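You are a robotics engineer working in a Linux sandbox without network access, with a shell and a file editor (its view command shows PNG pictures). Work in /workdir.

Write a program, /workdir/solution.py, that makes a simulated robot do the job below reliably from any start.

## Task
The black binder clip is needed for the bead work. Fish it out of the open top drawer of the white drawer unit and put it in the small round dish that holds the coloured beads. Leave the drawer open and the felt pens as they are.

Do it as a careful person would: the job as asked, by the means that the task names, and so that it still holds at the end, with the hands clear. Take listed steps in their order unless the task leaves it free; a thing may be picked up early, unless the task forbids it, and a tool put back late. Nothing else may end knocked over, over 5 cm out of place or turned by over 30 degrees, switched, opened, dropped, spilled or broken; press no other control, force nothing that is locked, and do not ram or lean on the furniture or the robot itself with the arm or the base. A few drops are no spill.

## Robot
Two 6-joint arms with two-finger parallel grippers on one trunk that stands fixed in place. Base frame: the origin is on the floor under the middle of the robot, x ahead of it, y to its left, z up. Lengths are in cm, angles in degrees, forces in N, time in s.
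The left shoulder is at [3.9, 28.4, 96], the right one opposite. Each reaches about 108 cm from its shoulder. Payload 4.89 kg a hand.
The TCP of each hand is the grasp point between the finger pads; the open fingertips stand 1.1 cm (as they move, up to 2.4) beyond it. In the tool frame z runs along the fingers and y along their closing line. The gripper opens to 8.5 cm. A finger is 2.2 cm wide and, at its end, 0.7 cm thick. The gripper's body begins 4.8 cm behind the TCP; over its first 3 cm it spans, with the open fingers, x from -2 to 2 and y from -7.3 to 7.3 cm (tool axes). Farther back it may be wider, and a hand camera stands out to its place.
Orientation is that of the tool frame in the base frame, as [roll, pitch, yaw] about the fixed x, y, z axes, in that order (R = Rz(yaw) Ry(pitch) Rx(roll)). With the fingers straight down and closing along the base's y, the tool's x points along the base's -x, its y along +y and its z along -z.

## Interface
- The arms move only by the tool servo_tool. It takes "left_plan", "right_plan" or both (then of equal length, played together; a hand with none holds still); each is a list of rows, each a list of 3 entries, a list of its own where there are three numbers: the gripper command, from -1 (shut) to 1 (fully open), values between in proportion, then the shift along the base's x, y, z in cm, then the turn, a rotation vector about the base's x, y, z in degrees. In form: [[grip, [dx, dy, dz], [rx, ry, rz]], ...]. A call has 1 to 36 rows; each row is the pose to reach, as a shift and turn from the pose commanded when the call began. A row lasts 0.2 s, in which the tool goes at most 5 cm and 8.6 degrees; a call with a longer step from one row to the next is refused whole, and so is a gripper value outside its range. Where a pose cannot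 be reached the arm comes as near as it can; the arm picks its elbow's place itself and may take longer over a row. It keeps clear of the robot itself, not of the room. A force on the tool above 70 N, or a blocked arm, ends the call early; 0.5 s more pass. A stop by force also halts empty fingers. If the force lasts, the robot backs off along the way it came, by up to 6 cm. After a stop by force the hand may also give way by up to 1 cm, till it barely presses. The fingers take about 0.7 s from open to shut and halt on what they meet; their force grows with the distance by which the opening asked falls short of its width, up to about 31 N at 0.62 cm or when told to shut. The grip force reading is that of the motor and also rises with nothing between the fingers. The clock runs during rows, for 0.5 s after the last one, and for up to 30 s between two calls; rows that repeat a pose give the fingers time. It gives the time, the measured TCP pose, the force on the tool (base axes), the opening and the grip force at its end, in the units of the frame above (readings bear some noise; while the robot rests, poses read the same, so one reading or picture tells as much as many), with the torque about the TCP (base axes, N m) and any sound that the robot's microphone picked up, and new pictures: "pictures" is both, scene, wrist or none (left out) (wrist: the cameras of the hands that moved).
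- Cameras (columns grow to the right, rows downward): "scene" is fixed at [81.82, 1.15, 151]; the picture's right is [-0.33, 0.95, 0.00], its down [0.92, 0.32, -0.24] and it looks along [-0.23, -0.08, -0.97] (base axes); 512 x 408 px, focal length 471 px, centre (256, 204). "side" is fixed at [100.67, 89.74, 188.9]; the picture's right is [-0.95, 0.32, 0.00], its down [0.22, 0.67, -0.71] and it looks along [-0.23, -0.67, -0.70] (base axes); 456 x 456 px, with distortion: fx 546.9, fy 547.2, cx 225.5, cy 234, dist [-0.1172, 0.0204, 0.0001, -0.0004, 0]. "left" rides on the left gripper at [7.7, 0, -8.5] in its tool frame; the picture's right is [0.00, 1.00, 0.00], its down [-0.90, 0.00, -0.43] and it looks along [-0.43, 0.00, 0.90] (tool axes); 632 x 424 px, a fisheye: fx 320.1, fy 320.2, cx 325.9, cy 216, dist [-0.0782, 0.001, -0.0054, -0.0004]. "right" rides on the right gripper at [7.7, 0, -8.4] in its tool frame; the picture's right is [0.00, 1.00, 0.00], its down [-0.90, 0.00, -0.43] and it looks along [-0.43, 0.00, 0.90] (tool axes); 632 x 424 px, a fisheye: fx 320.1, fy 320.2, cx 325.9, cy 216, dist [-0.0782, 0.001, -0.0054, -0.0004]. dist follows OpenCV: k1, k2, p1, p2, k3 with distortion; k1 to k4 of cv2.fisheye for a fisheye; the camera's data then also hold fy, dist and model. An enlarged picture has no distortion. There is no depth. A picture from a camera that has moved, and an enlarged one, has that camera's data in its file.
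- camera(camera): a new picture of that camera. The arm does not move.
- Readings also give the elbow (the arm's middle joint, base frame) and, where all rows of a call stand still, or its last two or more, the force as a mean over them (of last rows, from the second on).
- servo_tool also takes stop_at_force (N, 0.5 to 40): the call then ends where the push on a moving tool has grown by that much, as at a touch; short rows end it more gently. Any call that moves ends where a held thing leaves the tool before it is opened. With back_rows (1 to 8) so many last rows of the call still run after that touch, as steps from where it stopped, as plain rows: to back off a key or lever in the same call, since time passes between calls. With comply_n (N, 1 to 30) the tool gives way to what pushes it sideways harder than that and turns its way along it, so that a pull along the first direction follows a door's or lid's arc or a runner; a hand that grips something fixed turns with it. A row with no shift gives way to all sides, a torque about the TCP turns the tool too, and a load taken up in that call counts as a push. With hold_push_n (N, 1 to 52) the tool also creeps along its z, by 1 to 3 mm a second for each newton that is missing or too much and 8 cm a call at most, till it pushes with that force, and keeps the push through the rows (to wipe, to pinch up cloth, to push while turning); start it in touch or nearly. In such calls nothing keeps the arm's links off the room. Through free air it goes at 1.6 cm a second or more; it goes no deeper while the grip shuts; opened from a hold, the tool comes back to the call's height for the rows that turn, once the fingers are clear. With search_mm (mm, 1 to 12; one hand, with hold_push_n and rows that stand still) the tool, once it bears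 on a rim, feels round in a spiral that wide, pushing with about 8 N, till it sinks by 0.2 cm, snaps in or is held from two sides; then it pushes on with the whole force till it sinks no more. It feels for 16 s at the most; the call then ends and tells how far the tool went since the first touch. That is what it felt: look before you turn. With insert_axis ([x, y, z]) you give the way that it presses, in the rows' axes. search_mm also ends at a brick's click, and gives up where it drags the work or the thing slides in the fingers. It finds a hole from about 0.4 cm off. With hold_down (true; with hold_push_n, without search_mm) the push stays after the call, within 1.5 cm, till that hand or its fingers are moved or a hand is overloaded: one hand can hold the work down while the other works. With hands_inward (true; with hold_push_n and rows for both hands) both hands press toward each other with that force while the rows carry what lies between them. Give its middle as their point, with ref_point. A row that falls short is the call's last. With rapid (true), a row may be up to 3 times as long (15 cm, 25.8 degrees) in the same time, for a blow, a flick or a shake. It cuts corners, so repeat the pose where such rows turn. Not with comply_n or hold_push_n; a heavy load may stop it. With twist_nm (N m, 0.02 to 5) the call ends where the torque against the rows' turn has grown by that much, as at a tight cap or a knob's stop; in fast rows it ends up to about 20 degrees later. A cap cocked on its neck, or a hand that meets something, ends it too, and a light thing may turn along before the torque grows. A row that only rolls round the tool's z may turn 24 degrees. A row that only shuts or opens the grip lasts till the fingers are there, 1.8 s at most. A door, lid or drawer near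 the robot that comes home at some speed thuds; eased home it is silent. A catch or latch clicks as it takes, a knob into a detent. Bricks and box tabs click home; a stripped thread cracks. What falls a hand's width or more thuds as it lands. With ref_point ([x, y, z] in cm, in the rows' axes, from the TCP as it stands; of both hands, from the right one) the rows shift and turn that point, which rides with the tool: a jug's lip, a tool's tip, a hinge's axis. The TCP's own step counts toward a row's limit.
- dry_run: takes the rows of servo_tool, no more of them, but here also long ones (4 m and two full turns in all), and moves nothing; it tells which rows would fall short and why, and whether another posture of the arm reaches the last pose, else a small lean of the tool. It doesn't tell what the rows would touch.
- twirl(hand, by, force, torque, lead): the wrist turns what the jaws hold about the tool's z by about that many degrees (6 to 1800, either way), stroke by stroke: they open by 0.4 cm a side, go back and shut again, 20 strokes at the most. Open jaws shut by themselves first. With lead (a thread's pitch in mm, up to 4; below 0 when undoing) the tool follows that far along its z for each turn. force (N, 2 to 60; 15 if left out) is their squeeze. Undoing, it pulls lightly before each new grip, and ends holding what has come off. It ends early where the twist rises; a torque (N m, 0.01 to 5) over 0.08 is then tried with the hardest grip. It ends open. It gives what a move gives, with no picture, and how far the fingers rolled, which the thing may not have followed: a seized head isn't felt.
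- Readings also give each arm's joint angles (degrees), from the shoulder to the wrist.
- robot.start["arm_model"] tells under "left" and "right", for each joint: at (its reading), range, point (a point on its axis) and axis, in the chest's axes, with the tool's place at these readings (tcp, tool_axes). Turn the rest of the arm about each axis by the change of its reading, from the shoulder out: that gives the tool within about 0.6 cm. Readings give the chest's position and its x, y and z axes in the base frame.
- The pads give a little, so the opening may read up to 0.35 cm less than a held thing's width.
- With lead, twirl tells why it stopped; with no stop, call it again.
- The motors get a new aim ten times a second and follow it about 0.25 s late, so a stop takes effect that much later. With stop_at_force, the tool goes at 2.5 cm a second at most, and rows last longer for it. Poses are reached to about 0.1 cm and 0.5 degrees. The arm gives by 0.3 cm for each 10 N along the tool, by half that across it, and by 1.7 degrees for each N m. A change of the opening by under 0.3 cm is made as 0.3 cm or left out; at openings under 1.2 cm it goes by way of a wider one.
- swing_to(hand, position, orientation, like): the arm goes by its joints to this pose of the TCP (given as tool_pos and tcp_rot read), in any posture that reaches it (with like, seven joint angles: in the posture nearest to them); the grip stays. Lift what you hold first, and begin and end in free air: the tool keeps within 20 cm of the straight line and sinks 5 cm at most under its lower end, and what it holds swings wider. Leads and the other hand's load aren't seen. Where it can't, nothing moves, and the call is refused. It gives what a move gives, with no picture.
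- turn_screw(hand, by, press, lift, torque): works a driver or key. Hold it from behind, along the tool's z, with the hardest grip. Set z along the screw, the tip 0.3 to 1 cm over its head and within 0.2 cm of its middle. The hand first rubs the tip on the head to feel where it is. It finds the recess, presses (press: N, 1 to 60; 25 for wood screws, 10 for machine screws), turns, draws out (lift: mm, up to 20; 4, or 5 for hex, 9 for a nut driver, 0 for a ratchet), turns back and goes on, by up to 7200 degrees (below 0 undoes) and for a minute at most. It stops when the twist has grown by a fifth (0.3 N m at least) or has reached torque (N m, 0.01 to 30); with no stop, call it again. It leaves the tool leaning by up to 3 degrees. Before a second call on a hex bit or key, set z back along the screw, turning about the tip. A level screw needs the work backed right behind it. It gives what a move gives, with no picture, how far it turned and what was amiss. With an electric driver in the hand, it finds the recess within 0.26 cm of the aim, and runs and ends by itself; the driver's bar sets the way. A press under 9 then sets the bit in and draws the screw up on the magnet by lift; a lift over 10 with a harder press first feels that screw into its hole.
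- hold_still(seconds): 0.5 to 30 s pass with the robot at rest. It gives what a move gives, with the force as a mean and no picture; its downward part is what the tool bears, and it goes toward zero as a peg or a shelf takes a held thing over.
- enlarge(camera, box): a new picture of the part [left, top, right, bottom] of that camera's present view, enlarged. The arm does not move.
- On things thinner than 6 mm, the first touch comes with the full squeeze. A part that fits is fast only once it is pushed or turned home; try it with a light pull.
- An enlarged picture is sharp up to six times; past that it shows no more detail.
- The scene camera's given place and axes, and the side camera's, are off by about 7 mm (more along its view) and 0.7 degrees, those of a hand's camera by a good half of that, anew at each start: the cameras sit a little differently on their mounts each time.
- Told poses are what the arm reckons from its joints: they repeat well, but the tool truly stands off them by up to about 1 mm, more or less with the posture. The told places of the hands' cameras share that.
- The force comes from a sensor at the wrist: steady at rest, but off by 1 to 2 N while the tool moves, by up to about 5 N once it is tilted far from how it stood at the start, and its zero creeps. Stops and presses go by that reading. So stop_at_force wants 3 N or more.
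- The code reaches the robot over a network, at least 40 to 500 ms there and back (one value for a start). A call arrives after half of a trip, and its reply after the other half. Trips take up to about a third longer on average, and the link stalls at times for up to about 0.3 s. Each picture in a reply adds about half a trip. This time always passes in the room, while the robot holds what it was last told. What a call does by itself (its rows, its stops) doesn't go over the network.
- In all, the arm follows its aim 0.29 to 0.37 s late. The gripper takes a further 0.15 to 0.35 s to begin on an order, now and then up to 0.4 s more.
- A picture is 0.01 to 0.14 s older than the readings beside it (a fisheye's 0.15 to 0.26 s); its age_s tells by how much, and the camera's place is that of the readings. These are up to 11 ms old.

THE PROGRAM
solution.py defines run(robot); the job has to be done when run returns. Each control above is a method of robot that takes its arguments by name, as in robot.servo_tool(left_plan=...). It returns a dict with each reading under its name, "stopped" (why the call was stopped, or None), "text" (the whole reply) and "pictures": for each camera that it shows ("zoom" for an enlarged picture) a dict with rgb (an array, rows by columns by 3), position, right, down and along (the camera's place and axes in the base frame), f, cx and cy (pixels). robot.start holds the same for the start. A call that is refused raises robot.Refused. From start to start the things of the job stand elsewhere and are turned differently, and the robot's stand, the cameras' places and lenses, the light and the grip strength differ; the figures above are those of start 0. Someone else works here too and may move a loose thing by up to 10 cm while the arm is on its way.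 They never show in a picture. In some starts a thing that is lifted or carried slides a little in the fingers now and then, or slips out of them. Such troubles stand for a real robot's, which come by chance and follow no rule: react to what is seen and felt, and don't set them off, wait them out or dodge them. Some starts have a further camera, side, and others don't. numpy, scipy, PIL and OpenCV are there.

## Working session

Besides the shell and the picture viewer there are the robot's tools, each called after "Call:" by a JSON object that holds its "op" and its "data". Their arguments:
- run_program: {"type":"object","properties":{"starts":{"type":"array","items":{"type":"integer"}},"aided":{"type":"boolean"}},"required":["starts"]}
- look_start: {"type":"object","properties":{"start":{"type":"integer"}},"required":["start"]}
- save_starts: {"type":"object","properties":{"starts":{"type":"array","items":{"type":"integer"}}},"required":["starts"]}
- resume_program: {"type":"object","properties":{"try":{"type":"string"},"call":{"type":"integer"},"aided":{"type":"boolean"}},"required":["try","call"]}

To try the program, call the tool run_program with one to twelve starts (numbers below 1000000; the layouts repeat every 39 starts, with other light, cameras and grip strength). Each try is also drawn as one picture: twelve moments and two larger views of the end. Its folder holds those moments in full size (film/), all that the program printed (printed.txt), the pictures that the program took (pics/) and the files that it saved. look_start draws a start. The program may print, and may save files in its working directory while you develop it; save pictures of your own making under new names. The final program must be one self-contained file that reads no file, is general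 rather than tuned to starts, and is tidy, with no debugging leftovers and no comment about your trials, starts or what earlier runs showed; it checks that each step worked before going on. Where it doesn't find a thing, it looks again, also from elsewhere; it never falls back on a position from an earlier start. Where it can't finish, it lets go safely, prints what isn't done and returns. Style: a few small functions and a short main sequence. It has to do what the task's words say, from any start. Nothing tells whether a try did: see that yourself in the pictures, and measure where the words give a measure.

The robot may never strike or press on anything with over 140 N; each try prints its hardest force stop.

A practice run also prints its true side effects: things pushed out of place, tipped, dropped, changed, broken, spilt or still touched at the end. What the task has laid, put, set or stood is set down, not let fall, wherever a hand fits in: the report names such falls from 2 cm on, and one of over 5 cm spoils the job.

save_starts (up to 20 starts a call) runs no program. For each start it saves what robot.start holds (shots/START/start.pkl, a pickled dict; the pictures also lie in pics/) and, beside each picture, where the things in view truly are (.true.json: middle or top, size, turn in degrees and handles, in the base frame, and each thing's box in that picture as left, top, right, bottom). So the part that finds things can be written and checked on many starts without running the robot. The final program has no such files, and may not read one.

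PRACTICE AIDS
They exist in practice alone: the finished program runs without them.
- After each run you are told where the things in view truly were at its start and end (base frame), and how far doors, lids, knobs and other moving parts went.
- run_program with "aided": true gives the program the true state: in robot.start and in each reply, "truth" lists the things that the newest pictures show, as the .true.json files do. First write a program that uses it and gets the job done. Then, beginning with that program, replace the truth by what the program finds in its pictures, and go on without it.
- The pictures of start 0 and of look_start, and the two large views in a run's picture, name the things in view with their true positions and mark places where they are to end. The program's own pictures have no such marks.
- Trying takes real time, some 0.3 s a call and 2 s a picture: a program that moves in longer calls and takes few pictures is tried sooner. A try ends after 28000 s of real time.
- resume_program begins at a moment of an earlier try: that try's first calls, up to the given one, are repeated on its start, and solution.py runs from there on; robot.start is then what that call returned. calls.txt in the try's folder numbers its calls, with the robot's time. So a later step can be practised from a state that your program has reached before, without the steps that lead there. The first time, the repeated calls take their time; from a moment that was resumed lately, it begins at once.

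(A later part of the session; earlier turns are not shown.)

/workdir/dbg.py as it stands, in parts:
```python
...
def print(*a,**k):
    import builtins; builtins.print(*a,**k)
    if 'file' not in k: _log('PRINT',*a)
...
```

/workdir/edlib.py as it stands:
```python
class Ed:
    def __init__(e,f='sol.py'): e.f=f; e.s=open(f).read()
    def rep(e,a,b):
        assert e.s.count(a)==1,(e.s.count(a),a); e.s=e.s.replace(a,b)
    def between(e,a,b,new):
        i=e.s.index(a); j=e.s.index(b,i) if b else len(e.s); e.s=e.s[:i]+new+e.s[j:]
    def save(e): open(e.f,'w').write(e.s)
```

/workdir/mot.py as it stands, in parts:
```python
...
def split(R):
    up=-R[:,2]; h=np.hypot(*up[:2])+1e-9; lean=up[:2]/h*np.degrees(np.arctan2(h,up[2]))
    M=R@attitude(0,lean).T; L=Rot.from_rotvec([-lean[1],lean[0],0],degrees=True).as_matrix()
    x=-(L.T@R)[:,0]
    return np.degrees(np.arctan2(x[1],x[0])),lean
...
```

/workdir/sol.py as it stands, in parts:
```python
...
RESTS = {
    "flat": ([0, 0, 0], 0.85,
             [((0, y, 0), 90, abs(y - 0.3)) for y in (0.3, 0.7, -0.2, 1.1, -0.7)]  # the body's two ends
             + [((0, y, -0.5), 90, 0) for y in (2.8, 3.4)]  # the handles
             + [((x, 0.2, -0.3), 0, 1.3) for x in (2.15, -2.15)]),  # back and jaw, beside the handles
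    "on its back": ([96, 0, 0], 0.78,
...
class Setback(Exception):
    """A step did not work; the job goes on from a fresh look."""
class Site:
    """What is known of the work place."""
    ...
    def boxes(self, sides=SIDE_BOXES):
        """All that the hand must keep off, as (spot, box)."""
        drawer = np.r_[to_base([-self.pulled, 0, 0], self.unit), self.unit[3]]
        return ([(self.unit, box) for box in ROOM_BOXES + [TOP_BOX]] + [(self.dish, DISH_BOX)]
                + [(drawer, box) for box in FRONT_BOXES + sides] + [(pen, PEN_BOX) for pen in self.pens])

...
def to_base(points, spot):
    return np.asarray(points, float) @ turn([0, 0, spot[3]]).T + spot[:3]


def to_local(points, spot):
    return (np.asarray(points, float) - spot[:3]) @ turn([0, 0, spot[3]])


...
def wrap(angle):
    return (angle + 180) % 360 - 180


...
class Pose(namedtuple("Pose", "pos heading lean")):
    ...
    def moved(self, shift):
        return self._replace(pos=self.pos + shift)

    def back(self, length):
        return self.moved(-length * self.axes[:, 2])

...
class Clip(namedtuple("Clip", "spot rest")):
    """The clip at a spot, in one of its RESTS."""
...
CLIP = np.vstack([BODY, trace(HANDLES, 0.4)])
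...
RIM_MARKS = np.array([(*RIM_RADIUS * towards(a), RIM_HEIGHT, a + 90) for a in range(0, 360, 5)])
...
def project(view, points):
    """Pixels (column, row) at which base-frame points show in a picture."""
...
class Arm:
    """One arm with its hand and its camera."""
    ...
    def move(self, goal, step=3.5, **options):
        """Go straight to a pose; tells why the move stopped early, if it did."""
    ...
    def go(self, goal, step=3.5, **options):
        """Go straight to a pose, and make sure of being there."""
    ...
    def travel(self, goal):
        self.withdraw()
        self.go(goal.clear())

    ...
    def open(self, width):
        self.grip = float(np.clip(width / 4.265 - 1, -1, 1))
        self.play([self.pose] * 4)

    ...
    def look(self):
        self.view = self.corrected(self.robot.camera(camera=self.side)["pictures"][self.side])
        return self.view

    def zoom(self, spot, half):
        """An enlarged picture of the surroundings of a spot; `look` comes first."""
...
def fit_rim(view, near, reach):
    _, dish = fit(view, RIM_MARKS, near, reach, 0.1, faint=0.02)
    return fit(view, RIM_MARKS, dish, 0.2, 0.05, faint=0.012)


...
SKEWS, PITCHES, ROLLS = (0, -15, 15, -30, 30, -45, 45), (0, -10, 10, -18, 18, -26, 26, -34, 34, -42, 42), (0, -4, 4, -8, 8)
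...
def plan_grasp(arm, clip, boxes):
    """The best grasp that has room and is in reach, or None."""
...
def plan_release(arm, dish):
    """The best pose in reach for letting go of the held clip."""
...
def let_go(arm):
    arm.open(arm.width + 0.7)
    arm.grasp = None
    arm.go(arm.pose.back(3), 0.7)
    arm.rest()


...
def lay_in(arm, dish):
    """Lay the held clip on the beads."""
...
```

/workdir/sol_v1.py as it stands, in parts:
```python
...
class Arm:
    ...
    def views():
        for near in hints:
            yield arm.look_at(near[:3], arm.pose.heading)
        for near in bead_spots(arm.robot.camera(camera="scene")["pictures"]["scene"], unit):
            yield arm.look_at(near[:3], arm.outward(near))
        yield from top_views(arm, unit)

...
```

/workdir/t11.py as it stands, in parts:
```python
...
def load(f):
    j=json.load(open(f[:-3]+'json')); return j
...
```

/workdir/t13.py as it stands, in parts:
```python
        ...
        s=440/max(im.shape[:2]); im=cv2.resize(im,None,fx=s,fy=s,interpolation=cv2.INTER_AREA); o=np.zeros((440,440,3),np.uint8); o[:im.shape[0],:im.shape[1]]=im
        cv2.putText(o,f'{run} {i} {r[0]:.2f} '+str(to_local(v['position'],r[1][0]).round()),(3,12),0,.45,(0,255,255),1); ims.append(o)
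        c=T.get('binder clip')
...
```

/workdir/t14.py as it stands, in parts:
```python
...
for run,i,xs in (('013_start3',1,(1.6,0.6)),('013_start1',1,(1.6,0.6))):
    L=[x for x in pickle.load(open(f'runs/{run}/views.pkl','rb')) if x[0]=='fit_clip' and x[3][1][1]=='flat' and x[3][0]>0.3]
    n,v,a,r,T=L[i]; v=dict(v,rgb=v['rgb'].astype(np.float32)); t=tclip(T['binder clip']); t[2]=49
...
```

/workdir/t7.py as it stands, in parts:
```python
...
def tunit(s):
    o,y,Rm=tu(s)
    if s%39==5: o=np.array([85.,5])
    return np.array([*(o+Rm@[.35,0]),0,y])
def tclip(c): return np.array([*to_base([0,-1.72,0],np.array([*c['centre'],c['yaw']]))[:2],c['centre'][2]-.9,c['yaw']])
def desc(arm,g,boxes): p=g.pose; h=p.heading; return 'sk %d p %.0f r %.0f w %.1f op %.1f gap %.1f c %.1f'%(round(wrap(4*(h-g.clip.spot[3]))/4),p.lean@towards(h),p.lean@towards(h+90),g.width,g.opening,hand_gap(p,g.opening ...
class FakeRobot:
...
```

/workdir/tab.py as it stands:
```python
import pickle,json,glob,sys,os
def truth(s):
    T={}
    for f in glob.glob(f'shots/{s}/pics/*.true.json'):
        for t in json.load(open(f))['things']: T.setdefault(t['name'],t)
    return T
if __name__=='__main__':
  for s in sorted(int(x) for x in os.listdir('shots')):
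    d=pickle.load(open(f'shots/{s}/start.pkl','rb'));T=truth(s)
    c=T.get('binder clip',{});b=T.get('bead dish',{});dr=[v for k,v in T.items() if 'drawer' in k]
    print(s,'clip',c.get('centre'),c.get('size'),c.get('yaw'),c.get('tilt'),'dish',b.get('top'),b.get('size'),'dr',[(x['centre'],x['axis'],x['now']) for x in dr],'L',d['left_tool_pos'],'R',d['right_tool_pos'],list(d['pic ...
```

```bash
cd /workdir && rm -f m.png && cat > t17.py <<'E'
import pickle,sys,numpy as np,cv2
from sol import *
ims=[]
for arg in sys.argv[1:]:
    run,idx=arg.split(':'); L=[x for x in pickle.load(open(f'runs/{run}/views.pkl','rb')) if x[0]=='fit_rim']
    for i in idx.split(','):
        n,v,a,r,T=L[int(i)]; v=dict(v,rgb=v['rgb'].astype(np.float32))
        im=np.nan_to_num(v['rgb']).astype(np.uint8)[...,::-1].copy()
        for p in project(v,to_base(RIM_MARKS[:,:3],r[1])): cv2.circle(im,tuple(int(q) for q in p),2,(0,255,255),-1)
        s=330/max(im.shape[:2]); im=cv2.resize(im,None,fx=s,fy=s,interpolation=cv2.INTER_AREA); o=np.zeros((300,330,3),np.uint8); o[:im.shape[0],:im.shape[1]]=im[:300]
        cv2.putText(o,f'{run} {i} {r[0]:.2f}',(3,12),0,.45,(0,255,255),1); ims.append(o)
while len(ims)%4: ims.append(0*ims[0])
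cv2.imwrite('m.png',np.vstack([np.hstack(ims[i:i+4]) for i in range(0,len(ims),4)]))
E
python3 t17.py 017_start4:1,2,4,5 017_start5:1,2,4,5 017_start27:1,2,-2,-1
```

```text
(no output)
```

View /workdir/m.png

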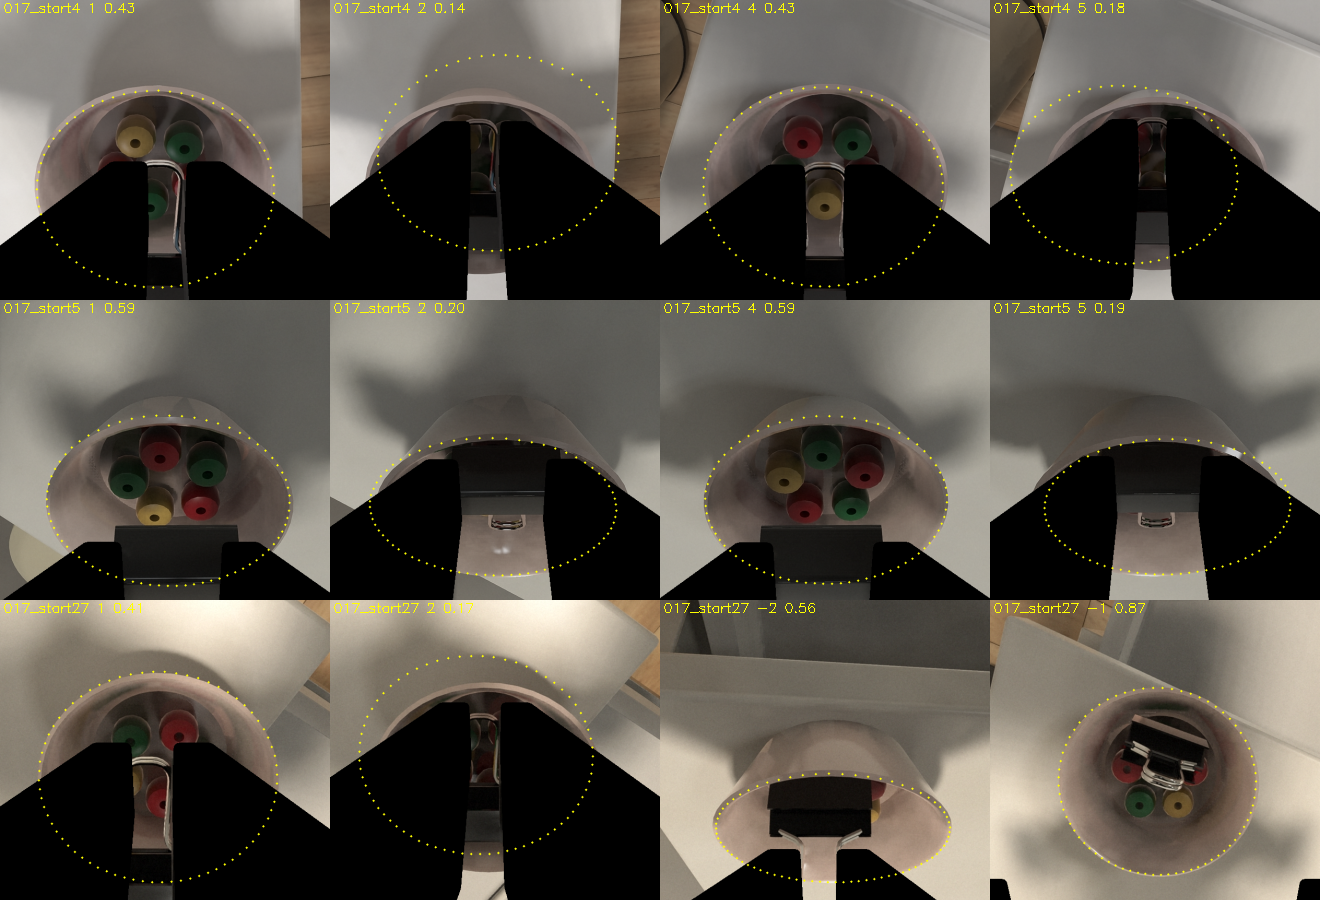

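```bash
cd /workdir && python3 - <<'E'
from edlib import Ed
e=Ed()
e.between('def sight_dish','def prepare','''def lay_in(arm, dish):
    """Lay the held clip on the beads, once the dish is seen to stand under the hand."""
    pose = plan_release(arm, dish)
    arm.travel(pose.back(7))
    arm.look()
    score, seen = fit_rim(arm.zoom(dish, 5.5), dish, 1.2)
    if score < 0.27 or np.linalg.norm(seen[:2] - dish[:2]) > 0.9:
        raise Setback("the dish is no longer where it was seen")
    arm.go(pose.moved([0, 0, 2.5]), 1.5)
    arm.move(pose, 0.3, stop_at_force=4)
    let_go(arm)


''')
e.rep('''    costs = heights + 3 * np.maximum(radii[:, :len(CLIP)].max(1), 3.05)
''','''    costs = 1.5 * (heights + shape[:len(CLIP), 2].max()) + 3 * np.maximum(radii[:, :len(CLIP)].max(1), 3.05)
''')
e.rep('(tipped / 50) ** 2','(tipped / 70) ** 2')
e.rep('''SKEWS, PITCHES, ROLLS = (0, -15, 15, -30, 30, -45, 45), (0, -10, 10, -18, 18, -26, 26, -34, 34, -42, 42), (0, -4, 4, -8, 8)
''','''SKEWS, ROLLS = range(-45, 46, 15), range(-8, 9, 4)
PITCHES = (0, -10, 10, -18, 18, -26, 26, -34, 34, -42, 42)
''')
e.save()
E
cat > t18.py <<'E'
import sol,sys
from t7 import *
def job(s):
    r=FakeRobot(); r.start=pickle.load(open(f'shots/{s}/start.pkl','rb')); arm=Arm(r,'right'); T=truth(s); u=tunit(s)
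    site=Site(u); site.dish=np.array([*T['bead dish']['top'][:2],60,0]); site.pens=[np.array([*to_base([-22.5+3*i,.5,49],u),u[3]+102]) for i in range(5)]; boxes=site.boxes()
    spot=tclip(T['binder clip']); spot[2]=49; clip=Clip(spot,'flat'); t,h,H=RESTS['flat']; out=f'{s} {to_local(spot[:3],u)[:2].round()} {wrap(spot[3]):.0f}'
    for n,hs in (('body',H[:5]),('hand',H[5:7]),('side',H[7:])):
        RESTS['flat']=(t,h,hs); g=plan_grasp(arm,clip,boxes); out+=f' | {n} '+(desc(arm,g,boxes) if g else 'None')
    RESTS['flat']=(t,h,H); return out
from multiprocessing import Pool
for l in Pool().imap(job,[4,6,13,22,24,27,1,3,8,14,16,25,34]): print(l)
E
OMP_NUM_THREADS=1 python3 t18.py
```

```text
4 [-26.  -9.] -90 | body sk 0 p 10 r 0 w 3.2 op 4.4 gap 1.0 c 3.4 | hand sk 0 p 0 r 0 w 1.3 op 2.5 gap 2.0 c 2.3 | side None
6 [-15.  -6.] 125 | body sk 0 p 0 r 0 w 3.2 op 4.4 gap 0.6 c 2.0 | hand sk 0 p 0 r 0 w 1.3 op 2.5 gap 2.2 c 1.8 | side sk 0 p 0 r 0 w 2.1 op 3.3 gap 3.2 c 3.0
13 [-21. -11.] -28 | body sk 0 p 26 r -0 w 3.2 op 4.4 gap 1.2 c 2.4 | hand sk 0 p 0 r 0 w 1.3 op 2.5 gap 1.6 c 1.9 | side sk 0 p 18 r 4 w 2.0 op 3.2 gap 1.4 c 4.7
22 [ -9. -14.] 36 | body sk -30 p 10 r 0 w 3.8 op 5.0 gap 1.0 c 8.6 | hand sk 0 p 0 r 0 w 1.3 op 2.5 gap 0.8 c 3.9 | side None
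24 [-24. -10.] -63 | body sk 0 p 18 r 0 w 3.2 op 4.4 gap 0.8 c 3.7 | hand sk 0 p 0 r 0 w 1.3 op 2.5 gap 1.2 c 2.2 | side None
27 [-22.  -7.] -147 | body sk 0 p 34 r -0 w 3.2 op 4.4 gap 1.1 c 4.1 | hand sk 0 p 0 r 0 w 1.3 op 2.5 gap 1.4 c 2.5 | side sk 0 p 0 r 0 w 2.1 op 3.3 gap 1.2 c 3.2
1 [-4. -0.] 165 | body sk -30 p -34 r 0 w 3.8 op 5.0 gap 1.0 c 9.9 | hand None | side sk 0 p 0 r 0 w 2.1 op 3.3 gap 1.8 c 2.9
3 [ -1. -13.] 82 | body None | hand None | side None
8 [ -5. -10.] -22 | body sk 0 p -26 r 8 w 3.4 op 4.6 gap 0.8 c 5.4 | hand None | side sk 0 p 0 r 0 w 2.1 op 3.3 gap 2.0 c 2.9
14 [-15. -15.] 76 | body None | hand None | side sk 0 p 0 r 0 w 2.1 op 3.3 gap 1.5 c 2.9
16 [-14. -14.] -85 | body None | hand None | side sk 0 p 0 r 0 w 2.1 op 3.3 gap 2.9 c 3.0
25 [-22. -12.] -133 | body sk -30 p -18 r -8 w 3.8 op 5.0 gap 0.6 c 12.7 | hand None | side sk 0 p 0 r 0 w 2.1 op 3.3 gap 1.2 c 3.0
34 [ -8. -12.] 117 | body sk 0 p 18 r 8 w 3.4 op 4.6 gap 0.7 c 5.2 | hand None | side sk 0 p 0 r 0 w 2.1 op 3.3 gap 1.5 c 3.0
```

```bash
cd /workdir && python3 - <<'E'
from edlib import Ed
e=Ed()
e.rep('[((0, y, -0.5), 90, 0) for y in (2.8, 3.4)]','[((0, y, -0.5), 90, 1.6) for y in (2.8, 3.4)]')
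e.save()
E
OMP_NUM_THREADS=1 python3 t7.py start 39 | cut -c1-150; OMP_NUM_THREADS=1 python3 t7.py fell 12 | cut -c1-170; cat sol.py dbg.py > solution.py
```

```text
0 [-14. -12.] 129 flat [G sk 0 p 26 r 4 w 3.3 op 4.5 gap 1.3 c 1.8] rel h 101 lean 16 low 61.70 incl 11 r 3.1 3s
1 [-4. -0.] 165 flat [G sk 0 p 0 r 0 w 2.1 op 3.3 gap 1.8 c 2.9] rel h -142 lean 25 low 61.70 incl 25 r 3.0 5s
2 [-13.  -9.] 87 flat [G sk 0 p 0 r 0 w 3.2 op 4.4 gap 2.0 c 0.1] rel h -87 lean 15 low 62.04 incl 15 r 3.0 4s
3 [ -1. -13.] 127 flat SLIDE(None) [G sk 0 p 0 r 0 w 2.1 op 3.3 gap 1.2 c 3.3] rel h -94 lean 15 low 61.91 incl 15 r 3.0 6s
4 [-26.  -9.] -90 flat [G sk 0 p 10 r 0 w 3.2 op 4.4 gap 1.0 c 3.4] rel h 1 lean 10 low 61.70 incl 0 r 2.9 2s
5 [ -9. -12.] -143 flat [G sk 0 p -18 r -0 w 3.2 op 4.4 gap 1.3 c 0.8] rel h 0 lean 30 low 61.87 incl 12 r 3.1 4s
6 [-15.  -6.] 125 flat [G sk 0 p 0 r 0 w 3.2 op 4.4 gap 0.6 c 2.0] rel h 86 lean 15 low 62.05 incl 15 r 3.1 4s
7 [-22. -12.] -49 flat [G sk 0 p 18 r 0 w 3.2 op 4.4 gap 1.2 c 1.5] rel h 93 lean 5 low 61.70 incl 13 r 3.1 3s
8 [ -5. -10.] -22 flat [G sk 0 p 0 r 0 w 2.1 op 3.3 gap 2.0 c 2.9] rel h -55 lean 15 low 61.91 incl 15 r 3.0 3s
9 [-7. -8.] -158 flat [G sk 0 p 26 r 0 w 3.2 op 4.4 gap 1.6 c 1.0] rel h 91 lean 35 low 61.92 incl 9 r 3.1 3s
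10 [-4. -4.] -116 flat [G sk 0 p -10 r -0 w 3.2 op 4.4 gap 1.2 c 0.6] rel h -2 lean 25 low 61.90 incl 15 r 3.0 2s
11 [-13. -11.] -147 flat [G sk 0 p 0 r 0 w 3.2 op 4.4 gap 1.4 c 0.3] rel h 2 lean 15 low 62.03 incl 15 r 3.0 3s
12 [-7.  7.] -156 flat [G sk 0 p 18 r 4 w 3.3 op 4.5 gap 1.3 c 1.5] rel h 122 lean 30 low 62.00 incl 12 r 3.0 2s
13 [-21. -11.] -28 flat [G sk 0 p 26 r -0 w 3.2 op 4.4 gap 1.2 c 2.4] rel h 61 lean 20 low 61.70 incl 6 r 3.0 3s
14 [-15. -15.] 76 flat [G sk 0 p 0 r 0 w 2.1 op 3.3 gap 1.5 c 2.9] rel h 77 lean 15 low 61.91 incl 15 r 3.0 2s
15 [-9. -9.] 99 flat [G sk 0 p 0 r 0 w 3.2 op 4.4 gap 2.2 c 0.1] rel h 87 lean 15 low 62.03 incl 15 r 3.0 3s
16 [-14. -14.] -85 flat [G sk 0 p 0 r 0 w 2.1 op 3.3 gap 2.9 c 3.0] rel h 91 lean 15 low 61.91 incl 15 r 3.0 2s
17 [-22.  -7.] -73 flat [G sk 0 p 10 r 0 w 3.2 op 4.4 gap 2.0 c 0.4] rel h 3 lean 5 low 61.90 incl 15 r 3.1 3s
18 [-20.  -8.] -63 flat [G sk 0 p 10 r 0 w 3.2 op 4.4 gap 2.5 c 0.3] rel h -124 lean 20 low 61.70 incl 10 r 3.0 4s
19 [-6. -5.] 100 flat [G sk 0 p 0 r 0 w 3.2 op 4.4 gap 1.3 c 0.1] rel h -87 lean 15 low 62.03 incl 15 r 3.0 3s
20 [ -6. -11.] 103 flat [G sk 0 p 0 r 4 w 3.3 op 4.5 gap 0.7 c 2.7] rel h 27 lean 11 low 61.74 incl 10 r 3.1 2s
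21 [-3.  6.] 63 flat [G sk 0 p -26 r -0 w 3.2 op 4.4 gap 1.9 c 1.9] rel h 1 lean 30 low 61.75 incl 4 r 2.9 3s
22 [ -9. -14.] 36 flat [G sk 0 p 0 r 0 w 1.3 op 2.5 gap 0.8 c 5.5] rel h -55 lean 5 low 61.70 incl 5 r 3.0 2s
23 [-3.  8.] 48 flat [G sk 0 p 34 r -0 w 3.2 op 4.4 gap 1.0 c 3.9] rel h 149 lean 35 low 61.70 incl 1 r 2.9 2s
24 [-24. -10.] -63 flat [G sk 0 p 18 r 0 w 3.2 op 4.4 gap 0.8 c 3.7] rel h 24 lean 5 low 61.70 incl 13 r 2.9 2s
25 [-22. -12.] -133 flat [G sk 0 p 0 r 0 w 2.1 op 3.3 gap 1.2 c 3.0] rel h 43 lean 15 low 61.91 incl 15 r 3.0 2s
26 [-22.  -8.] -59 flat [G sk 0 p 10 r -0 w 3.2 op 4.4 gap 1.6 c 0.3] rel h 25 lean 5 low 61.94 incl 15 r 3.0 3s
27 [-22.  -7.] -147 flat [G sk 0 p 0 r 0 w 2.1 op 3.3 gap 1.2 c 3.2] rel h 33 lean 15 low 61.91 incl 15 r 3.0 2s
28 [-10. -11.] 13 flat [G sk 0 p 0 r 0 w 3.2 op 4.4 gap 3.2 c 0.3] rel h 62 lean 15 low 62.08 incl 15 r 3.0 4s
29 [-11. -10.] 50 flat [G sk 0 p 0 r 0 w 3.2 op 4.4 gap 1.8 c 0.2] rel h -90 lean 15 low 62.01 incl 15 r 3.0 3s
30 [-4.  4.] -124 flat [G sk 0 p -18 r 0 w 3.2 op 4.4 gap 1.5 c 0.8] rel h -4 lean 30 low 61.92 incl 12 r 3.1 3s
31 [-2. -1.] 104 flat [G sk 0 p -18 r 0 w 3.2 op 4.4 gap 1.3 c 0.9] rel h 44 lean 25 low 61.70 incl 7 r 3.0 2s
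32 [-10.  -7.] 102 flat [G sk 0 p 0 r 0 w 3.2 op 4.4 gap 1.6 c 0.1] rel h 92 lean 15 low 62.04 incl 15 r 3.0 3s
33 [-3. -7.] -43 flat [G sk 0 p 34 r -4 w 3.3 op 4.5 gap 1.0 c 4.1] rel h -147 lean 25 low 61.91 incl 9 r 3.0 2s
34 [ -8. -12.] 117 flat [G sk 0 p 0 r 0 w 2.1 op 3.3 gap 1.5 c 3.0] rel h 87 lean 15 low 61.91 incl 15 r 3.0 2s
35 [-12. -10.] -153 flat [G sk 0 p 0 r 0 w 3.2 op 4.4 gap 2.9 c 0.3] rel h 175 lean 15 low 62.07 incl 15 r 3.1 4s
36 [-14.  -8.] 24 flat [G sk 0 p 0 r 0 w 3.2 op 4.4 gap 3.5 c 0.3] rel h -1 lean 15 low 62.03 incl 15 r 3.0 4s
37 [-20. -10.] -163 flat [G sk 0 p -10 r 0 w 3.2 op 4.4 gap 1.1 c 1.1] rel h 91 lean 5 low 61.86 incl 15 r 3.0 3s
38 [-17. -10.] -102 flat [G sk 0 p 18 r -4 w 3.3 op 4.5 gap 1.4 c 1.8] rel h 159 lean 11 low 61.83 incl 8 r 3.1 3s
0 [-8. -7.] 14 flat [G sk 0 p 0 r 0 w 3.2 op 4.4 gap 1.2 c 0.5] rel h 91 lean 15 low 62.01 incl 15 r 3.0 3s
1 [-12.  14.] 51 on its back FAIL 1s
2 [-19.  -6.] -66 on its end [G sk 0 p 10 r 0 w 5.2 op 6.4 gap 1.0 c 1.5] rel h 122 lean 5 low 62.51 incl 95 r 3.0 1s
3 [-24.  -8.] -26 flat [G sk 0 p 0 r 0 w 2.1 op 3.3 gap 1.7 c 3.1] rel h 105 lean 15 low 61.91 incl 15 r 3.0 2s
4 [0. 0.] -8 on its back SLIDE(None) [G sk 0 p 0 r 0 w 3.2 op 4.4 gap 4.6 c 0.1] rel h 111 lean 45 low 61.70 incl 51 r 2.6 3s
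5 [-3. 10.] -174 on its end [G sk 0 p -18 r -0 w 5.2 op 6.4 gap 2.1 c 0.5] rel h 10 lean 15 low 62.71 incl 87 r 2.9 1s
6 [-11.  -5.] 132 flat [G sk 0 p 0 r 0 w 3.2 op 4.4 gap 0.7 c 3.0] rel h 46 lean 0 low 61.70 incl 0 r 2.9 2s
7 [-8. 13.] -80 on its back [G sk 15 p -42 r -4 w 1.3 op 2.5 gap 1.2 c 6.2] rel h -66 lean 35 low 61.70 incl 23 r 2.9 2s
8 [-17.  16.] 114 on its end FAIL 0s
9 [-2. -7.] -142 flat SLIDE(6.6) [G sk 0 p 0 r 0 w 3.2 op 4.4 gap 4.9 c 0.3] rel h -88 lean 15 low 62.02 incl 15 r 3.0 4s
10 [ 1. -9.] -61 on its back SLIDE(8.3) [G sk 0 p 0 r 0 w 3.2 op 4.4 gap 1.6 c 0.0] rel h 127 lean 45 low 61.70 incl 51 r 2.9 3s
11 [-25. -11.] -25 on its end FAIL 0s
```

```bash
cd /workdir && python3 - <<'E'
from edlib import Ed
e=Ed()
e.rep('''    costs = 1.5 * (heights + shape[:len(CLIP), 2].max()) + 3 * np.maximum(radii[:, :len(CLIP)].max(1), 3.05)
''','''    costs = heights + 2 * max(np.ptp(shape[:len(CLIP), 2]), 1.9) + 3 * radii[:, :len(CLIP)].max(1, initial=3.05)
''')
e.rep('(tipped / 70) ** 2','(tipped / 50) ** 2')
e.rep('"""(cost, pose) for the hand turned as in `pose` and shifted to bring the clip low over the middle of the beads."""','"""(cost, pose) for the hand shifted over the dish; a clip that is low, flat and in the middle costs least."""')
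e.save()
E
OMP_NUM_THREADS=1 python3 t7.py start 39 | sed 's/.*rel/rel/' | paste - - - ; OMP_NUM_THREADS=1 python3 t7.py fell 12 | grep back | cut -c1-170; cat sol.py dbg.py > solution.py
```

```text
rel h 141 lean 20 low 62.23 incl 6 r 3.1 3s	rel h 27 lean 10 low 63.45 incl 10 r 3.0 3s	rel h -47 lean 5 low 61.91 incl 5 r 3.1 3s
rel h -94 lean 5 low 62.74 incl 5 r 3.0 3s	rel h 1 lean 10 low 61.70 incl 0 r 2.9 2s	rel h -39 lean 15 low 61.93 incl 3 r 3.1 3s
rel h 46 lean 5 low 61.90 incl 5 r 3.1 3s	rel h 113 lean 20 low 61.79 incl 2 r 2.9 2s	rel h -25 lean 5 low 62.74 incl 5 r 3.0 2s
rel h 131 lean 20 low 61.70 incl 6 r 3.1 3s	rel h -42 lean 5 low 61.81 incl 5 r 3.1 2s	rel h -47 lean 5 low 61.92 incl 5 r 3.1 3s
rel h 142 lean 16 low 61.83 incl 3 r 3.1 2s	rel h 81 lean 25 low 61.70 incl 1 r 3.0 2s	rel h 77 lean 5 low 62.74 incl 5 r 3.0 2s
rel h 47 lean 5 low 61.92 incl 5 r 3.1 3s	rel h 91 lean 5 low 62.74 incl 5 r 3.0 2s	rel h 133 lean 15 low 61.70 incl 5 r 3.1 3s
rel h -124 lean 20 low 61.70 incl 10 r 3.0 4s	rel h 42 lean 5 low 61.92 incl 5 r 3.1 3s	rel h 7 lean 6 low 62.41 incl 5 r 3.0 2s
rel h 1 lean 30 low 61.75 incl 4 r 2.9 2s	rel h -55 lean 5 low 61.70 incl 5 r 3.0 2s	rel h 149 lean 35 low 61.70 incl 1 r 2.9 2s
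rel h 104 lean 20 low 61.70 incl 2 r 3.0 2s	rel h 43 lean 10 low 62.32 incl 10 r 3.0 2s	rel h 85 lean 15 low 61.80 incl 5 r 2.9 3s
rel h 33 lean 5 low 62.74 incl 5 r 3.0 2s	rel h 62 lean 10 low 62.19 incl 10 r 3.0 4s	rel h -40 lean 5 low 61.93 incl 5 r 3.1 3s
rel h -44 lean 15 low 61.87 incl 3 r 3.1 2s	rel h 44 lean 25 low 61.70 incl 7 r 3.0 2s	rel h 42 lean 5 low 61.91 incl 5 r 3.1 3s
rel h -137 lean 30 low 62.55 incl 4 r 2.9 2s	rel h 27 lean 5 low 62.74 incl 5 r 3.0 2s	rel h 45 lean 5 low 61.89 incl 5 r 3.1 4s
rel h -1 lean 5 low 62.23 incl 5 r 3.0 4s	rel h 91 lean 15 low 61.75 incl 5 r 2.9 3s	rel h 169 lean 16 low 62.62 incl 3 r 3.0 2s
1 [-12.  14.] 51 on its back FAIL 1s
4 [0. 0.] -8 on its back SLIDE(None) [G sk 0 p 0 r 0 w 3.2 op 4.4 gap 4.6 c 0.1] rel h 111 lean 45 low 61.70 incl 51 r 2.6 3s
7 [-8. 13.] -80 on its back [G sk 15 p -42 r -4 w 1.3 op 2.5 gap 1.2 c 6.2] rel h -66 lean 35 low 61.70 incl 23 r 2.9 2s
10 [ 1. -9.] -61 on its back SLIDE(8.3) [G sk 0 p 0 r 0 w 3.2 op 4.4 gap 1.6 c 0.0] rel h 27 lean 45 low 61.92 incl 141 r 2.9 3s
```

```bash
cd /workdir && sed -i 's/2 \* max(np.ptp(shape\[:len(CLIP), 2\]), 1.9)/2 * max(np.ptp(shape[:len(CLIP), 2]), 3)/; s/(tipped \/ 50) \*\* 2/(tipped \/ 60) ** 2/' sol.py
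OMP_NUM_THREADS=1 python3 t7.py start 39 | sed 's/.*rel//; s/ [0-9]*s$//' | paste - - - - ; OMP_NUM_THREADS=1 python3 t7.py fell 12 | grep back | cut -c1-170; cat sol.py dbg.py > solution.py
```

```text
 h 101 lean 16 low 61.70 incl 11 r 3.1	 h -142 lean 25 low 61.70 incl 25 r 3.0	 h -47 lean 5 low 61.91 incl 5 r 3.1	 h -94 lean 20 low 61.70 incl 20 r 3.0
 h 1 lean 10 low 61.70 incl 0 r 2.9	 h -29 lean 10 low 61.70 incl 8 r 3.0	 h 46 lean 5 low 61.90 incl 5 r 3.1	 h 113 lean 20 low 61.79 incl 2 r 2.9
 h -75 lean 20 low 61.70 incl 20 r 3.0	 h 131 lean 20 low 61.70 incl 6 r 3.1	 h -42 lean 5 low 61.81 incl 5 r 3.1	 h -47 lean 5 low 61.92 incl 5 r 3.1
 h 122 lean 11 low 61.70 incl 8 r 3.0	 h 81 lean 25 low 61.70 incl 1 r 3.0	 h 77 lean 20 low 61.70 incl 20 r 3.0	 h 27 lean 10 low 61.70 incl 10 r 3.0
 h 91 lean 20 low 61.70 incl 20 r 3.0	 h 133 lean 15 low 61.70 incl 5 r 3.1	 h -124 lean 20 low 61.70 incl 10 r 3.0	 h 22 lean 10 low 61.70 incl 10 r 3.0
 h 17 lean 11 low 61.94 incl 10 r 3.0	 h 1 lean 30 low 61.75 incl 4 r 2.9	 h -55 lean 5 low 61.70 incl 5 r 3.0	 h 149 lean 35 low 61.70 incl 1 r 2.9
 h 104 lean 20 low 61.70 incl 2 r 3.0	 h 43 lean 20 low 61.70 incl 20 r 3.0	 h 85 lean 15 low 61.80 incl 5 r 2.9	 h 33 lean 20 low 61.70 incl 20 r 3.0
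 h 62 lean 10 low 62.19 incl 10 r 3.0	 h -40 lean 5 low 61.93 incl 5 r 3.1	 h -34 lean 10 low 61.70 incl 8 r 3.0	 h 44 lean 25 low 61.70 incl 7 r 3.0
 h 22 lean 10 low 61.70 incl 10 r 3.0	 h -147 lean 25 low 61.91 incl 9 r 3.0	 h 97 lean 20 low 61.70 incl 20 r 3.0	 h 45 lean 5 low 61.89 incl 5 r 3.1
 h 158 lean 10 low 61.71 incl 10 r 3.0	 h 91 lean 15 low 61.75 incl 5 r 2.9	 h 169 lean 6 low 61.70 incl 13 r 3.0	
1 [-12.  14.] 51 on its back FAIL 1s
4 [0. 0.] -8 on its back SLIDE(None) [G sk 0 p 0 r 0 w 3.2 op 4.4 gap 4.6 c 0.1] rel h 111 lean 45 low 61.70 incl 51 r 2.6 3s
7 [-8. 13.] -80 on its back [G sk 15 p -42 r -4 w 1.3 op 2.5 gap 1.2 c 6.2] rel h -66 lean 25 low 61.70 incl 32 r 3.0 2s
10 [ 1. -9.] -61 on its back SLIDE(8.3) [G sk 0 p 0 r 0 w 3.2 op 4.4 gap 1.6 c 0.0] rel h 27 lean 45 low 61.92 incl 141 r 2.9 3s
```

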